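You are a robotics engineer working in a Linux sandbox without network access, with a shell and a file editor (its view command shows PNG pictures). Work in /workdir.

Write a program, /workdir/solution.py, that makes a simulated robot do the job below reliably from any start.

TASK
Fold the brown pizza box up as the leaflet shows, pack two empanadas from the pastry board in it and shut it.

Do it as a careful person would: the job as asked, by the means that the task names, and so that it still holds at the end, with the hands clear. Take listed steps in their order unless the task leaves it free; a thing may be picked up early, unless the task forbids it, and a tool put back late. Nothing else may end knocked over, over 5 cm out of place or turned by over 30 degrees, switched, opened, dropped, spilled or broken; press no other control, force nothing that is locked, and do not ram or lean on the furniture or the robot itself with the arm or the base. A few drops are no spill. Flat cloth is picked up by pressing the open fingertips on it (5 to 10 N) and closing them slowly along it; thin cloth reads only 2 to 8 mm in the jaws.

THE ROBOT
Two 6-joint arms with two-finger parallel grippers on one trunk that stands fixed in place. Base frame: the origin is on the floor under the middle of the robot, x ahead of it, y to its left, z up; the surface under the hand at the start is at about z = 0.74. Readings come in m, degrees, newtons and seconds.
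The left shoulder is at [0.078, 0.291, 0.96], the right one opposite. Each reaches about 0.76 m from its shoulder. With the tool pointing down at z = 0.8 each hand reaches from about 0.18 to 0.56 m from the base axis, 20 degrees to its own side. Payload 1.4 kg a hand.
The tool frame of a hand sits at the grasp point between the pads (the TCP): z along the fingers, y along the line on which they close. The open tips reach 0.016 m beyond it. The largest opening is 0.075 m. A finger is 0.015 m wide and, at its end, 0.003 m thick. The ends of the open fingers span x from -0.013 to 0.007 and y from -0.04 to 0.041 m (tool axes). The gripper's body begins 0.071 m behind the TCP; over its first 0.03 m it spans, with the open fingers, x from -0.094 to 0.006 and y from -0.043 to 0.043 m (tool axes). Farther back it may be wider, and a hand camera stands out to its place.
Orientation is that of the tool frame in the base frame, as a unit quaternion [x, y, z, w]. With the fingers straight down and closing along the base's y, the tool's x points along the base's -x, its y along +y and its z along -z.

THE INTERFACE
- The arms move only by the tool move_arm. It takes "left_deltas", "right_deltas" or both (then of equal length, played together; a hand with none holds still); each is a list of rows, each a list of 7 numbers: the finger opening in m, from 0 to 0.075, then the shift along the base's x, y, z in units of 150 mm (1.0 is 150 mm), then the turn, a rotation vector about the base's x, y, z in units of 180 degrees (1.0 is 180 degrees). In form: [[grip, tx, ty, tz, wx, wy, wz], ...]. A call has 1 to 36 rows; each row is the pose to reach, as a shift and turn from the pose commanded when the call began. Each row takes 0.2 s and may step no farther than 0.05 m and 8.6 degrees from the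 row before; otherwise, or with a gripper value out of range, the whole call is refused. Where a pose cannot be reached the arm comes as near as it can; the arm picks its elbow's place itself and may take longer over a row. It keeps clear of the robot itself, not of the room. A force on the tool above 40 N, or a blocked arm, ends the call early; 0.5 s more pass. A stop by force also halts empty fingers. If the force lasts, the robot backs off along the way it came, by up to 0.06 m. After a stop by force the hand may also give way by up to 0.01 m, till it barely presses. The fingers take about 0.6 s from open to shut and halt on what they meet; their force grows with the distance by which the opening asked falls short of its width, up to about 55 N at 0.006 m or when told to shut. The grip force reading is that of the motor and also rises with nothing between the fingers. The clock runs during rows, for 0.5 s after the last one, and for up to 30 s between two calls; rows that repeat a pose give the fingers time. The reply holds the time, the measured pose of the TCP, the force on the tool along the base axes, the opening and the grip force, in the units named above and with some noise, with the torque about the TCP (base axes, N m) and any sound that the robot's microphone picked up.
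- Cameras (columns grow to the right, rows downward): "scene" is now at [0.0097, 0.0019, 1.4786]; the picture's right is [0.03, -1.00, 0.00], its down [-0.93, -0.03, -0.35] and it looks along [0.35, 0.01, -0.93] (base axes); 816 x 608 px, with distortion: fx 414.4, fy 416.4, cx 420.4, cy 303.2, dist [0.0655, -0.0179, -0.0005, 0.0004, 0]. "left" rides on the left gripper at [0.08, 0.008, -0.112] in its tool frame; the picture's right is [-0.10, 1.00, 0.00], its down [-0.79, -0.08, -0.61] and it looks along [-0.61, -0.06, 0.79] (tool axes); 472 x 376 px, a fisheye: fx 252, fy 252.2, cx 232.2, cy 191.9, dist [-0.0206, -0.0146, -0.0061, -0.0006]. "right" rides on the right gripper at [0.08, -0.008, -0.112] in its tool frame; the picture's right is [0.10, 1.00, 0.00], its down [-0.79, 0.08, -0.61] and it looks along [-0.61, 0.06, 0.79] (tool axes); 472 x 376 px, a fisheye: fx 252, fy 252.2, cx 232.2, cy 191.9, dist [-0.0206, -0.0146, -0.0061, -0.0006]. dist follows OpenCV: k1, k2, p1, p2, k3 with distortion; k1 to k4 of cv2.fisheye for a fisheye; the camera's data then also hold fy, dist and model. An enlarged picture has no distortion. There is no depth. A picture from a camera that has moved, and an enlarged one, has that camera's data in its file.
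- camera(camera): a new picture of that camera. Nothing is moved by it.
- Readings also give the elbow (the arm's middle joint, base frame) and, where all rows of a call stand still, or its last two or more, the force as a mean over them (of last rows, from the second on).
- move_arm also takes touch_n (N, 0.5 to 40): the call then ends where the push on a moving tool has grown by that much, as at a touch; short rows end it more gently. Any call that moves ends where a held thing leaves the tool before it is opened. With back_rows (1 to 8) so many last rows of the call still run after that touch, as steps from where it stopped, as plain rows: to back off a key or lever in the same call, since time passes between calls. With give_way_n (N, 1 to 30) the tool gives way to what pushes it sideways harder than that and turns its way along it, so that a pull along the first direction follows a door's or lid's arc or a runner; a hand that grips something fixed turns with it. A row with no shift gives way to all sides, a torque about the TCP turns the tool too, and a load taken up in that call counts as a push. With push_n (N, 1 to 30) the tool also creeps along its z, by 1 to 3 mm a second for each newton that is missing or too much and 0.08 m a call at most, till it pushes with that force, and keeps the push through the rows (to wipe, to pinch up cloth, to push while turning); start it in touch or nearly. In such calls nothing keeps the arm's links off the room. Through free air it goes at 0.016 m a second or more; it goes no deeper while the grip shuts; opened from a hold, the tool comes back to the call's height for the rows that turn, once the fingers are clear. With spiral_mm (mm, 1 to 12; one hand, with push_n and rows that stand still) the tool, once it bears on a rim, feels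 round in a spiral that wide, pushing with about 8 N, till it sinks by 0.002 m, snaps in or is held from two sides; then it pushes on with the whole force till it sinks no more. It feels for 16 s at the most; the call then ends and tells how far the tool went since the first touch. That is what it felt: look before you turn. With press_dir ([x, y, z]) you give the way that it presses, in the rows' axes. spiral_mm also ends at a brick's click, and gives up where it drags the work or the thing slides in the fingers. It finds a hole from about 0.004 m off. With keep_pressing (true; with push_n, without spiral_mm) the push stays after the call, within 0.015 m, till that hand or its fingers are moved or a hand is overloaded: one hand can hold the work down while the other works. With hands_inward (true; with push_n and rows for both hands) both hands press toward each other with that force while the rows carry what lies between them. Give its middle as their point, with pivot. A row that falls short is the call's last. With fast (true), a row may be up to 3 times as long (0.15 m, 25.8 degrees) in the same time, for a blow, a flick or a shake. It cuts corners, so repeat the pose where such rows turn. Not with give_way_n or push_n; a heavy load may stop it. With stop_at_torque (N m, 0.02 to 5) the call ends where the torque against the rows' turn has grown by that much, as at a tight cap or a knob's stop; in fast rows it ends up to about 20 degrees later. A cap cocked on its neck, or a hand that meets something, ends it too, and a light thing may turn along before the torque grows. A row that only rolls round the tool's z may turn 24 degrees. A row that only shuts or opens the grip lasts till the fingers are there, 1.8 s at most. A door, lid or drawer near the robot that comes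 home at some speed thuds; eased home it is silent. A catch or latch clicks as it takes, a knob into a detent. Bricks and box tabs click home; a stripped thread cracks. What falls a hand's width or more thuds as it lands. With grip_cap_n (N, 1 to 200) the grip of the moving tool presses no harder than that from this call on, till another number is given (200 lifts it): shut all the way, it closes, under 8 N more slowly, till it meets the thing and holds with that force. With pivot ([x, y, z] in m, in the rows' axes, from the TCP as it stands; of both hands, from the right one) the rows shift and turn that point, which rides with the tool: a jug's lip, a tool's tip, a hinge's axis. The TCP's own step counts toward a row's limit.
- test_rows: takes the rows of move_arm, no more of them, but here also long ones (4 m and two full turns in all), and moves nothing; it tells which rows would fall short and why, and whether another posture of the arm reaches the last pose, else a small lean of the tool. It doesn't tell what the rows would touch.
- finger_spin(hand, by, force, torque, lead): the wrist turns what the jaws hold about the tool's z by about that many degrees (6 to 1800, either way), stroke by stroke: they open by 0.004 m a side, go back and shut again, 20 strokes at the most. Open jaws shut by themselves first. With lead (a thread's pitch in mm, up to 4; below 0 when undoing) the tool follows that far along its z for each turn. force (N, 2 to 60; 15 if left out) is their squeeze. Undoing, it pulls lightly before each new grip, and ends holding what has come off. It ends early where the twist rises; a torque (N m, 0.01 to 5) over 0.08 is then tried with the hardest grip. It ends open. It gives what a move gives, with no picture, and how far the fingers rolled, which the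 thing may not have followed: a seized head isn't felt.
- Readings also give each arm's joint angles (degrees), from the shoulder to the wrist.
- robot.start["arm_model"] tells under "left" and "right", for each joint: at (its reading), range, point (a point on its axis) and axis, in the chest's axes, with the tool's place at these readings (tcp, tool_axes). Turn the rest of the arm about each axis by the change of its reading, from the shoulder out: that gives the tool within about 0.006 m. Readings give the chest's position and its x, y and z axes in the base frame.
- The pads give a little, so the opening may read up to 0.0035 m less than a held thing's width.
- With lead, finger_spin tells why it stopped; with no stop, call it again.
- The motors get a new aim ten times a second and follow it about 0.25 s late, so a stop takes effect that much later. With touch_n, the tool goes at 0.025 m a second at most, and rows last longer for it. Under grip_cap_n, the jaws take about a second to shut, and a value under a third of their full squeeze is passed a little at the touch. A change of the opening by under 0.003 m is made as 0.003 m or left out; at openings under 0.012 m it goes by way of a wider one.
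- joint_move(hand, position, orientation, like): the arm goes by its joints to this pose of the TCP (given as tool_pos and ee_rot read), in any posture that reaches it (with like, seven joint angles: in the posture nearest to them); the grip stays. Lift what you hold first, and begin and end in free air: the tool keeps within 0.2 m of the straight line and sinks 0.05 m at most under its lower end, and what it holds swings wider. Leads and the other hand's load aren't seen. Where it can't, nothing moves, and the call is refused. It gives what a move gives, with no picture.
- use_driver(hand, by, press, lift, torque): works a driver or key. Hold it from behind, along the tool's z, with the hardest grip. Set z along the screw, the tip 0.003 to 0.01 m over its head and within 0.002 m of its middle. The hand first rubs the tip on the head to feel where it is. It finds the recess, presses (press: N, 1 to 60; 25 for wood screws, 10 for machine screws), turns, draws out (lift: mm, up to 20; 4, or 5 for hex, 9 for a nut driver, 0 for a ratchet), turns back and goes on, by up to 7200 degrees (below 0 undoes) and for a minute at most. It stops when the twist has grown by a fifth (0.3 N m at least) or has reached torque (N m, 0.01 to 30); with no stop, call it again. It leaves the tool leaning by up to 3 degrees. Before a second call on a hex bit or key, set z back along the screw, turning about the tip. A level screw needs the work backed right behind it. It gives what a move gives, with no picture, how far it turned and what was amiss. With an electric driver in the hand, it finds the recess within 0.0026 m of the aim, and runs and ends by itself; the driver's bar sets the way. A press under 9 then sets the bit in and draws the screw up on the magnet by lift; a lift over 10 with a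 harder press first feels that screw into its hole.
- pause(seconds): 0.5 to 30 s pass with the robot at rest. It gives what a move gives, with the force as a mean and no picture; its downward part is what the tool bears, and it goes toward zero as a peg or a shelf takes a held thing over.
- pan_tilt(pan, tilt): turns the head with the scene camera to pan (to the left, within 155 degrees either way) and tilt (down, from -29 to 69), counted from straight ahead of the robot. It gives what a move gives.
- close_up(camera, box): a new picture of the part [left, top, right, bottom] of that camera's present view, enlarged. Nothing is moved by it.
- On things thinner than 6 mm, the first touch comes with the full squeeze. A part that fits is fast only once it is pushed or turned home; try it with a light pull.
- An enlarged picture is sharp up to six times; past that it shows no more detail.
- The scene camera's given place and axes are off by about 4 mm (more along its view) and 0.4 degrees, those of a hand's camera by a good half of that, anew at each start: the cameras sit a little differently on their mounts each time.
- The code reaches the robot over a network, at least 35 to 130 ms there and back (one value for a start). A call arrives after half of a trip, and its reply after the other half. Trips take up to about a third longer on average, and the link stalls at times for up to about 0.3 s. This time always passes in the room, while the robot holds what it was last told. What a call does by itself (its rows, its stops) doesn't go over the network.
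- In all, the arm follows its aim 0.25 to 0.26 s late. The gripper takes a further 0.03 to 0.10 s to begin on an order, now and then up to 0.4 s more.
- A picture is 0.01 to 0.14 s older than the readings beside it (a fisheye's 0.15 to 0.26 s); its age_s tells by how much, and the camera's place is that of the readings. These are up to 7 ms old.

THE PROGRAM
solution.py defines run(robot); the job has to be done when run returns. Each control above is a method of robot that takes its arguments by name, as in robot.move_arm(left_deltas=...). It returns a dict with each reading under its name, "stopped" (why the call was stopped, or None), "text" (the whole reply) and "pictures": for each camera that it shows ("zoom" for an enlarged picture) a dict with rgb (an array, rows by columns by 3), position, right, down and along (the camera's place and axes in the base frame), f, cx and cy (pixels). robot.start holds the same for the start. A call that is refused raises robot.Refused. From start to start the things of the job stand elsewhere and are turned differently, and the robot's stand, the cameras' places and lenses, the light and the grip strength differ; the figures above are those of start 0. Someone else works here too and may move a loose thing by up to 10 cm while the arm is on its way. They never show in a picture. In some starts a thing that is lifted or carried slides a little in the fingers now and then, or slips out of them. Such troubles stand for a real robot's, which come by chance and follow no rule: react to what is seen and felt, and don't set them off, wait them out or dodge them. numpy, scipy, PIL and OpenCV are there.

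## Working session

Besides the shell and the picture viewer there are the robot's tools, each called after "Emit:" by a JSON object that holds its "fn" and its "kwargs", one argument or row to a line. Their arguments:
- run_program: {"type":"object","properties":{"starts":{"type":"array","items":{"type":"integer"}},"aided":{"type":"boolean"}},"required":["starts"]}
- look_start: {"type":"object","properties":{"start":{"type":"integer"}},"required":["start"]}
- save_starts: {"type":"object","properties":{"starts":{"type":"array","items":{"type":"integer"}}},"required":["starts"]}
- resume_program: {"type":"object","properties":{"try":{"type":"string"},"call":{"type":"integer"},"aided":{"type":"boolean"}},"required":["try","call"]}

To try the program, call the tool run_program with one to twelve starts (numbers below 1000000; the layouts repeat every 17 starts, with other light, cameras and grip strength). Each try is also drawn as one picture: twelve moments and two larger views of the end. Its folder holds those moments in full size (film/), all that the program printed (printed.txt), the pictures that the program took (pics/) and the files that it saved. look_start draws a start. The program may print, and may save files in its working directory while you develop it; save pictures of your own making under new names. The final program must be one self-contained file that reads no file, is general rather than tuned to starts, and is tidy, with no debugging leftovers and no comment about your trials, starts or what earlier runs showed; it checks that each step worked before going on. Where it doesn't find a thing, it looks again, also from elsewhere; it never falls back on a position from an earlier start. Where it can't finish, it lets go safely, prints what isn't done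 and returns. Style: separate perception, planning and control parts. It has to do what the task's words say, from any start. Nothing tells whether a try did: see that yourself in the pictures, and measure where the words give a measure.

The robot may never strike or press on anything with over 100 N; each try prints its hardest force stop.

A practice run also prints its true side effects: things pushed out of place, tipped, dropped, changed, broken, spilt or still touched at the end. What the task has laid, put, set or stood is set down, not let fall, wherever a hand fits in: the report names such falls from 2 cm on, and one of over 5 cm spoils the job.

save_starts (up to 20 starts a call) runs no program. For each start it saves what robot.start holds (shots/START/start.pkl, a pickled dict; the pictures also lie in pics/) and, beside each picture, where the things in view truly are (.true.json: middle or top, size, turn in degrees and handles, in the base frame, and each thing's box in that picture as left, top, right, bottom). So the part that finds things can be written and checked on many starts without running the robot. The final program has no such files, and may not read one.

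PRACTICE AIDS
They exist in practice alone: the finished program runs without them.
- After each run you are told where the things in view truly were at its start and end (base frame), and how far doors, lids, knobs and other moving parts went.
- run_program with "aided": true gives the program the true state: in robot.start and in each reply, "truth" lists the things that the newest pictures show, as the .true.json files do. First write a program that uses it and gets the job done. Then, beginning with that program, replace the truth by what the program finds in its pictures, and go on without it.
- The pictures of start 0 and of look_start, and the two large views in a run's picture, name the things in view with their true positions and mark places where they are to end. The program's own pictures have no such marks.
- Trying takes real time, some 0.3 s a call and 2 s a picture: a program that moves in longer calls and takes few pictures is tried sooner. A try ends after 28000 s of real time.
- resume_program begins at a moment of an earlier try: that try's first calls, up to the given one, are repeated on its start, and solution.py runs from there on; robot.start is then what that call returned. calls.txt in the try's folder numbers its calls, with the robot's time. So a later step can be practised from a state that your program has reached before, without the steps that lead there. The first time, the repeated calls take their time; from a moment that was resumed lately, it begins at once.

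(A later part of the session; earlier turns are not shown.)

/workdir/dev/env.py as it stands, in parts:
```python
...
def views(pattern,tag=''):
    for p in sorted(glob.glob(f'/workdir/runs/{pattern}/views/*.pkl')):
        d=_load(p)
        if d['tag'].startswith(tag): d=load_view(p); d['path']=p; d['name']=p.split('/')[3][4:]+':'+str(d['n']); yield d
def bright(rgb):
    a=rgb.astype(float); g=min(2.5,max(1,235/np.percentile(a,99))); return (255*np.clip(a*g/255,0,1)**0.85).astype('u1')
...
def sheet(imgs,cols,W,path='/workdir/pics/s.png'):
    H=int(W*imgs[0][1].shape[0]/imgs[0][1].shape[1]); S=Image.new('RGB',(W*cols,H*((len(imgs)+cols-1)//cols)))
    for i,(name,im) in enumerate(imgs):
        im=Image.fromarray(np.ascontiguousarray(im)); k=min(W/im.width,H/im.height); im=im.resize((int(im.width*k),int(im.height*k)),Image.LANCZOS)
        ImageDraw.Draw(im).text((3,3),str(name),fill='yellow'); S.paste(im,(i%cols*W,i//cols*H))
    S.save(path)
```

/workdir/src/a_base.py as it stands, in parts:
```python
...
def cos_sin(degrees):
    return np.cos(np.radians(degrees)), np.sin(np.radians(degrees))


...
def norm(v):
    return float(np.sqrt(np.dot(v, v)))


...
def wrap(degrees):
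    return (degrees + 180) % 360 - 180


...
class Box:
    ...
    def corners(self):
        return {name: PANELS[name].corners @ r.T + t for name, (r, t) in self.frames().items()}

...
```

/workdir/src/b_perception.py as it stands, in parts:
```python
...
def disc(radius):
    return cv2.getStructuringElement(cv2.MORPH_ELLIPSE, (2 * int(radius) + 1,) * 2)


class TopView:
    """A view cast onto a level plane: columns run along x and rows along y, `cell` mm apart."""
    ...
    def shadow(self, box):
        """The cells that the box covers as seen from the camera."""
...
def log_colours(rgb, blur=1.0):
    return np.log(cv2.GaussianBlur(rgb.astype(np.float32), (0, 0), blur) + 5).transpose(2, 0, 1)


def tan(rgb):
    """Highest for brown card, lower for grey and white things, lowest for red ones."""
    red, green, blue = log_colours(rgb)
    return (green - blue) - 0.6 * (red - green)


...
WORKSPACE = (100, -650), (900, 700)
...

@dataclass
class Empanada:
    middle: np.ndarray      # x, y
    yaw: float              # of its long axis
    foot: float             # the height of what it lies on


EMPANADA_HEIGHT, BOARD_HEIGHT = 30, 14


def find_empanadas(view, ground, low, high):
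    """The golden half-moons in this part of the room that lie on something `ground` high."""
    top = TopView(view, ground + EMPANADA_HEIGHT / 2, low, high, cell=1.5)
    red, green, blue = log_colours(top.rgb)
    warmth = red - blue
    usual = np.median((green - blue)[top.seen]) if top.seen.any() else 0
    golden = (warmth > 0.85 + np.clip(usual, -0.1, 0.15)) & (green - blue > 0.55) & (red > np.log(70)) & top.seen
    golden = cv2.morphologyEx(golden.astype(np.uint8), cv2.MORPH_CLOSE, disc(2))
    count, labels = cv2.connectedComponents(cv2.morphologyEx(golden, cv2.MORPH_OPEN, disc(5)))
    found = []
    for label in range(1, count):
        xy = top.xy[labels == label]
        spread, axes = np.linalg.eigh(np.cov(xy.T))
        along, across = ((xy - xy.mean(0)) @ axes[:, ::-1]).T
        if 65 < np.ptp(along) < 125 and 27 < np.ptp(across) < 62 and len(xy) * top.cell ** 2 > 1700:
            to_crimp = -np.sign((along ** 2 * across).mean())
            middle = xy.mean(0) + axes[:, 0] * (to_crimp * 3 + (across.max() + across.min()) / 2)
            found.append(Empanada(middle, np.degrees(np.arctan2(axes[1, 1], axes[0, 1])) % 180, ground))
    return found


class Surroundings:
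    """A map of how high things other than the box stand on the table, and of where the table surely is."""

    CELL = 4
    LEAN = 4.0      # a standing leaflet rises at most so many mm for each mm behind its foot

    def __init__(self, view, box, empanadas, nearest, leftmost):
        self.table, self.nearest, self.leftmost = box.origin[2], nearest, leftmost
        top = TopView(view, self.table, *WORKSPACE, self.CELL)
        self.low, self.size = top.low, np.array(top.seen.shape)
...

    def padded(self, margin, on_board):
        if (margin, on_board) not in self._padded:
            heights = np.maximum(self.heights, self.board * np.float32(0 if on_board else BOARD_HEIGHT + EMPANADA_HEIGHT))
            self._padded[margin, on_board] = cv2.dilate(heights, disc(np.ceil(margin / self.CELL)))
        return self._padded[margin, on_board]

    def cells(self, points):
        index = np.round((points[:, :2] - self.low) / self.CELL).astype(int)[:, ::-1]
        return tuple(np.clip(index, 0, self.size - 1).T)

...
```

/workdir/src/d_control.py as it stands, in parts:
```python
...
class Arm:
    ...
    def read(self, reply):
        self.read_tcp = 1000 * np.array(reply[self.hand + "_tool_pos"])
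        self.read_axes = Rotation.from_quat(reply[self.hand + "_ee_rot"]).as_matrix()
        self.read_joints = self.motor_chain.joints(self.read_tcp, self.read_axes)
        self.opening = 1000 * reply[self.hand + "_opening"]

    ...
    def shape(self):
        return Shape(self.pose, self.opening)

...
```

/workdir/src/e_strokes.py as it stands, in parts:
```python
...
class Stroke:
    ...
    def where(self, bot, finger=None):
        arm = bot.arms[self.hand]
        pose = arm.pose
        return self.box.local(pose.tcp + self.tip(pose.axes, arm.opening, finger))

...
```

```bash
cd /workdir && python3 - <<'E'
import re
p='src/b_perception.py'; s=open(p).read()
i=s.index('@dataclass\nclass Empanada:')
new='''@dataclass
class Empanada:
    middle: np.ndarray      # x, y
    yaw: float              # of its long axis
    foot: float             # the height of what it lies on


EMPANADA_HEIGHT, BOARD_HEIGHT = 30, 14


def find_empanadas(view, ground, low, high):
    """The golden half-moons in this part of the room, taken to lie on something `ground` high."""
    top = TopView(view, ground + 0.45 * EMPANADA_HEIGHT, low, high, cell=2)
    colour = np.where(top.seen, tan(top.rgb), -1).astype(np.float32)
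    colour = cv2.morphologyEx(colour, cv2.MORPH_CLOSE, disc(2))
    golden = cv2.morphologyEx(colour, cv2.MORPH_TOPHAT, disc(18))
    usual = np.median(colour[top.seen]) if top.seen.any() else 0
    mask = (golden > 0.14) & (colour > usual + 0.14) & (cv2.GaussianBlur(top.rgb[..., 1], (0, 0), 1) > 35)
    count, labels = cv2.connectedComponents(cv2.morphologyEx(mask.astype(np.uint8), cv2.MORPH_OPEN, disc(4)))
    found = []
    for label in range(1, count):
        blob = (labels == label).astype(np.uint8)
        strength = np.percentile(golden[blob > 0], 75)
        cv2.fillConvexPoly(blob, cv2.convexHull(cv2.findNonZero(blob)), 1)
        xy = top.xy[blob > 0]
        axes = np.linalg.eigh(np.cov(xy.T))[1]
        across, along = ((xy - xy.mean(0)) @ axes).T
        whole = top.seen[cv2.dilate(blob, disc(1)) > 0].all()
        if whole and strength > 0.25 and 62 < np.ptp(along) < 125 and 25 < np.ptp(across) < 66:
            to_crimp = -np.sign((along ** 2 * across).mean())
            middle = xy.mean(0) + axes[:, 0] * (TO_CRIMP * to_crimp + (across.max() + across.min()) / 2)
            found.append(Empanada(middle, np.degrees(atan2(axes[1, 1], axes[0, 1])) % 180, ground))
    return found


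TO_CRIMP = 3


def find_table_edges(view, box):
    """The least x and the greatest y at which the table is known to be there."""
    def lines(axis, low, high):
        top = TopView(view, box.origin[2], low, high, cell=2)
        red, green, _ = log_colours(top.rgb, 0.8)
        masked = ~top.seen | (cv2.dilate(top.shadow(box), disc(5)) > 0) | (green > np.log(150))
        green, redness, masked, places = (a.T if axis else a for a in (green, red - green, masked, top.xy[..., axis]))
        steps = np.abs(green[:, 4:] - green[:, :-4]) + 2 * np.abs(redness[:, 4:] - redness[:, :-4])
        steps, masked = cv2.dilate(steps, np.ones((1, 3))), cv2.dilate(masked.astype(np.uint8), np.ones((1, 7))) > 0
        return [(place, np.percentile(step[~mask], 35))
                for place, step, mask in zip(places[0, 2:], steps.T, masked.T[2:]) if (~mask).sum() > 40]

    rim = np.vstack(list(box.corners().values()))
    low, high = rim.min(0), rim.max(0)
    near = lines(0, (100, -300), (max(box.origin[0] - 50, 300), 400))
    nearest = max([x - 4 for x, step in near if step > 0.6], default=min(near[0][0] if near else np.inf, low[0] + 20))
    left = lines(1, (nearest + 30, high[1] - 20), (nearest + 350, max(high[1] + 50, 680)))
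    return nearest, min([y for y, step in left if step > 0.23], default=left[-1][0] if left else high[1])


class Surroundings:
    """A map of how high things other than the box stand on the table, and of where the table is."""

    CELL = 4
    LEAN = 4.0      # a standing leaflet rises at most so many mm for each mm behind its foot

    def __init__(self, view, box, empanadas, nearest, leftmost):
        self.table, self.nearest, self.leftmost = box.origin[2], nearest, leftmost
        top = TopView(view, self.table, *WORKSPACE, self.CELL)
        self.low, self.size = top.low, np.array(top.seen.shape)
        (red, green, _), card = log_colours(top.rgb), top.shadow(box)
        on_card = (card > 0) & top.seen
        around = (cv2.dilate(card, disc(10)) > cv2.dilate(card, disc(3))) & top.seen
        light, redness = ((np.median(a[around]) + np.median(a[on_card])) / 2 for a in (green, red - green))
        pale = (green > light) & (red - green < min(redness, np.median((red - green)[on_card]) + 0.08))
        standing_out = cv2.morphologyEx(np.where(top.seen, green, 9).astype(np.float32), cv2.MORPH_TOPHAT, disc(14)) > 0.6
        things = ((pale | standing_out) & top.seen & (cv2.dilate(card, disc(2)) == 0)
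                  & (top.xy[..., 0] > nearest + 8) & (top.xy[..., 1] < leftmost))
        things = cv2.morphologyEx(things.astype(np.uint8), cv2.MORPH_OPEN, disc(1))
        count, labels = cv2.connectedComponents(things)
        self.heights, self.board = np.zeros(labels.shape, np.float32), np.zeros(labels.shape, bool)
        for label in range(1, count):
            blob = (labels == label).astype(np.uint8)
            area, hull = blob.sum() * self.CELL ** 2, blob.copy()
            cv2.fillConvexPoly(hull, cv2.convexHull(cv2.findNonZero(blob)), 1)
            if area < 40000 and any(hull[self.cells(e.middle[None])] for e in empanadas):
                self.board |= hull > 0
            elif area > 30000 or blob[:, -1].sum() > 20:
                behind_foot = np.cumsum(np.maximum.accumulate(blob, 1), 1) * self.CELL
                self.heights = np.maximum(self.heights, np.minimum(behind_foot * self.LEAN, 285), dtype=np.float32)
            elif area > 15000:
                self.board |= hull > 0
            elif area > 400:
                self.heights = np.maximum(self.heights, blob * np.float32(110))
        self._padded = {}

'''
j=s.index('    def padded(self, margin, on_board):')
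s=s[:i]+new+s[j:]
open(p,'w').write(s)
E
cat > dev/t7.py <<'E'
exec(open('/workdir/dev/env.py').read())
out=[]; seen=set()
for d in views(sys.argv[1],'whole'):
    if d['name'].split(':')[0] in seen and len(sys.argv)<3: continue
    seen.add(d['name'].split(':')[0])
    v,box=d['view'],d['box']; T=[(1000*np.array(t['centre'][:2]),t['yaw']%180) for t in d['things'] if t['name']=='empanada']
    t0=time.time(); E=find_empanadas(v,754,*WORKSPACE); t1=time.time(); edges=find_table_edges(v,box); S=Surroundings(v,box,E,*edges)
    errs=[]
    for e in E:
        m,y=min(T,key=lambda t:norm(t[0]-e.middle)); a=np.array(cos_sin(y)); errs.append(f'({(e.middle-m)@a:.0f},{(e.middle-m)@[-a[1],a[0]]:.0f},{wrap(2*(e.yaw-y))/2:.0f})')
    print(d['name'],np.round(edges),errs,f'{t1-t0:.1f} {time.time()-t1:.1f}')
    top=TopView(v,740,*WORKSPACE,2); img=bright(top.rgb); img[~top.seen]=img[~top.seen]*0.6+(0,0,70)
    for m,c in ((S.heights>0,(255,0,0)),(S.board,(0,255,0))):
        cs,_=cv2.findContours(cv2.resize(m.astype('u1'),img.shape[1::-1],interpolation=cv2.INTER_NEAREST),cv2.RETR_LIST,cv2.CHAIN_APPROX_NONE); cv2.drawContours(img,cs,-1,c,2)
    img[:,max(0,int((S.nearest-100)/2))]=(255,255,0); img[min(674,int((S.leftmost+650)/2))]=(255,255,0)
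    out.append((d['name'],img.transpose(1,0,2)[::-1,::-1]))
sheet(out,4,400)
E
python3 dev/t7.py '071*'
```

```text
start17:7 [113. 568.] ['(-2,4,1)', '(4,12,10)'] 0.1 0.0
start18:6 [224. 520.] ['(-208,75,12)', '(-10,-1,-3)', '(-13,-0,1)'] 0.1 0.0
start19:7 [264. 473.] ['(-70,-241,-38)', '(88,-113,-61)', '(-4,9,-2)', '(-4,9,0)'] 0.1 0.0
start20:7 [216. 524.] ['(1,-1,1)', '(2,2,-1)'] 0.1 0.0
start21:7 [151. 421.] ['(9,4,15)', '(-6,12,-9)'] 0.1 0.0
start22:7 [318. 524.] ['(2,7,-5)', '(-2,1,-7)'] 0.1 0.0
start23:6 [326. 524.] ['(-8,-6,1)', '(-8,-5,2)'] 0.1 0.0
start24:6 [270. 476.] ['(4,-4,-6)', '(6,-5,-8)'] 0.1 0.0
start26:7 [266. 623.] ['(-201,-1,20)', '(-1,1,1)', '(-0,-2,3)'] 0.1 0.0
start27:7 [216. 577.] ['(7,-4,-1)', '(4,-6,-5)'] 0.1 0.0
start28:7 [218. 476.] ['(4,3,1)', '(1,6,1)'] 0.1 0.0
start32:6 [274. 630.] ['(-148,108,3)', '(2,-9,-1)', '(2,-6,-4)'] 0.1 0.0
```

View /workdir/pics/s.png

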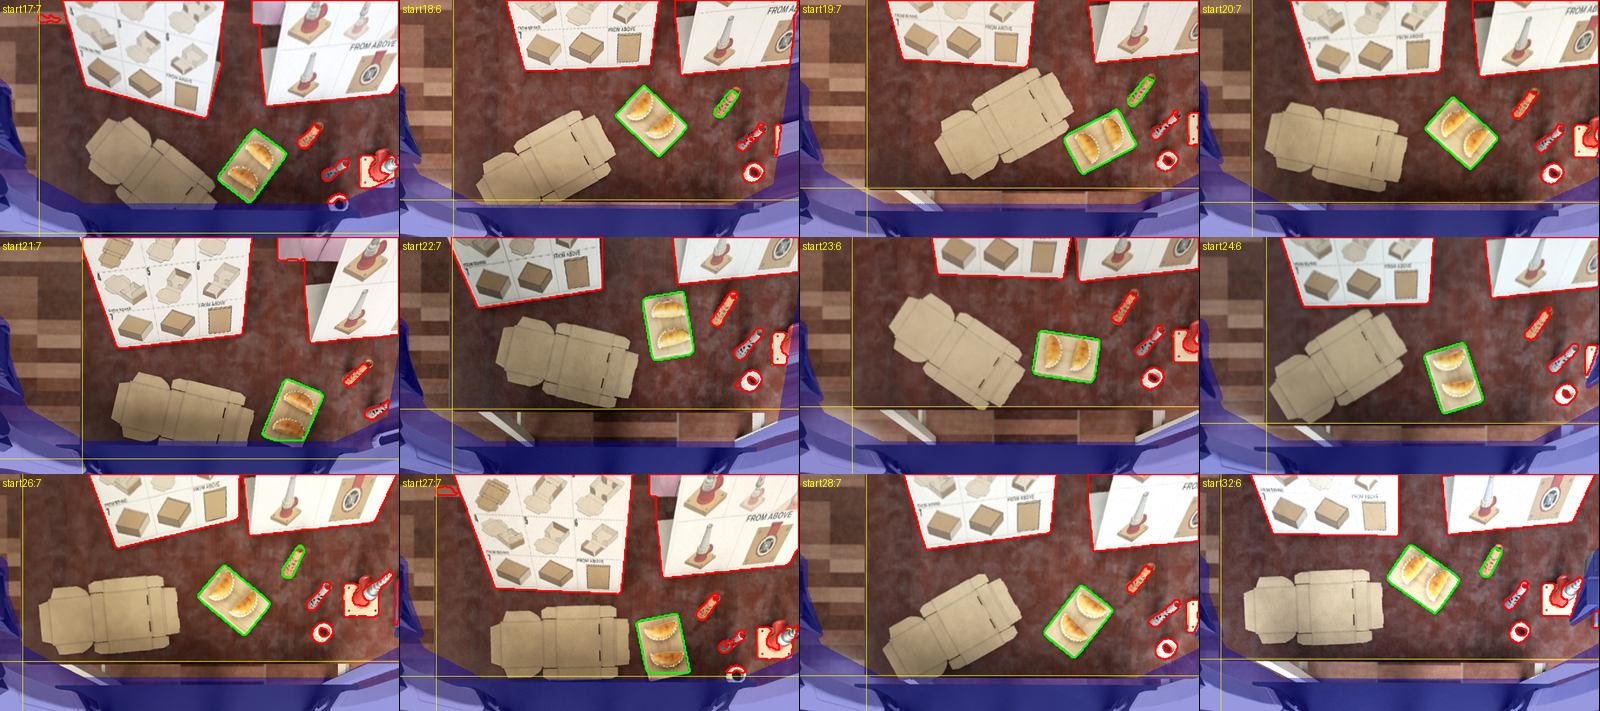

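```bash
cd /workdir && cat > dev/t10.py <<'E'
exec(open('/workdir/dev/env.py').read())
seen=set()
for d in views('071*','whole'):
    n=d['name'].split(':')[0]
    if n in seen: continue
    seen.add(n); v,box=d['view'],d['box']; T=[1000*np.array(t['centre'][:2]) for t in d['things'] if t['name']=='empanada']
    top=TopView(v,767,*WORKSPACE,2); c=tan(top.rgb); r,g,b=log_colours(top.rgb); s=f'{n} card {np.median(c[(top.shadow(box)>0)&top.seen]):.2f} '
    for e in find_empanadas(v,754,*WORKSPACE):
        m=np.linalg.norm(top.xy-e.middle,axis=2)<20
        s+=f" {'T' if min(norm(t-e.middle) for t in T)<25 else 'FALSE'} tan {np.percentile(c[m],75):.2f} rg {np.median((r-g)[m]):.2f}"
    print(s)
E
python3 dev/t10.py
```

```text
start17 card 0.15  T tan 0.55 rg 0.38 T tan 0.48 rg 0.35
start18 card 0.18  FALSE tan 0.12 rg 0.40 T tan 0.70 rg 0.34 T tan 0.71 rg 0.36
start19 card 0.18  FALSE tan 0.14 rg 0.11 FALSE tan 0.14 rg 0.39 T tan 0.72 rg 0.36 T tan 0.73 rg 0.36
start20 card 0.21  T tan 0.75 rg 0.43 T tan 0.72 rg 0.42
start21 card 0.20  T tan 0.53 rg 0.45 T tan 0.65 rg 0.54
start22 card 0.19  T tan 0.64 rg 0.16 T tan 0.60 rg 0.29
start23 card 0.16  T tan 0.71 rg 0.40 T tan 0.71 rg 0.37
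start24 card 0.16  T tan 0.58 rg 0.23 T tan 0.62 rg 0.18
start26 card 0.23  FALSE tan 0.20 rg 0.32 T tan 0.76 rg 0.35 T tan 0.76 rg 0.36
start27 card 0.22  T tan 0.62 rg 0.53 T tan 0.68 rg 0.35
start28 card 0.17  T tan 0.59 rg 0.19 T tan 0.56 rg 0.25
start32 card 0.12  FALSE tan 0.07 rg 0.29 T tan 0.67 rg 0.33 T tan 0.66 rg 0.32
```

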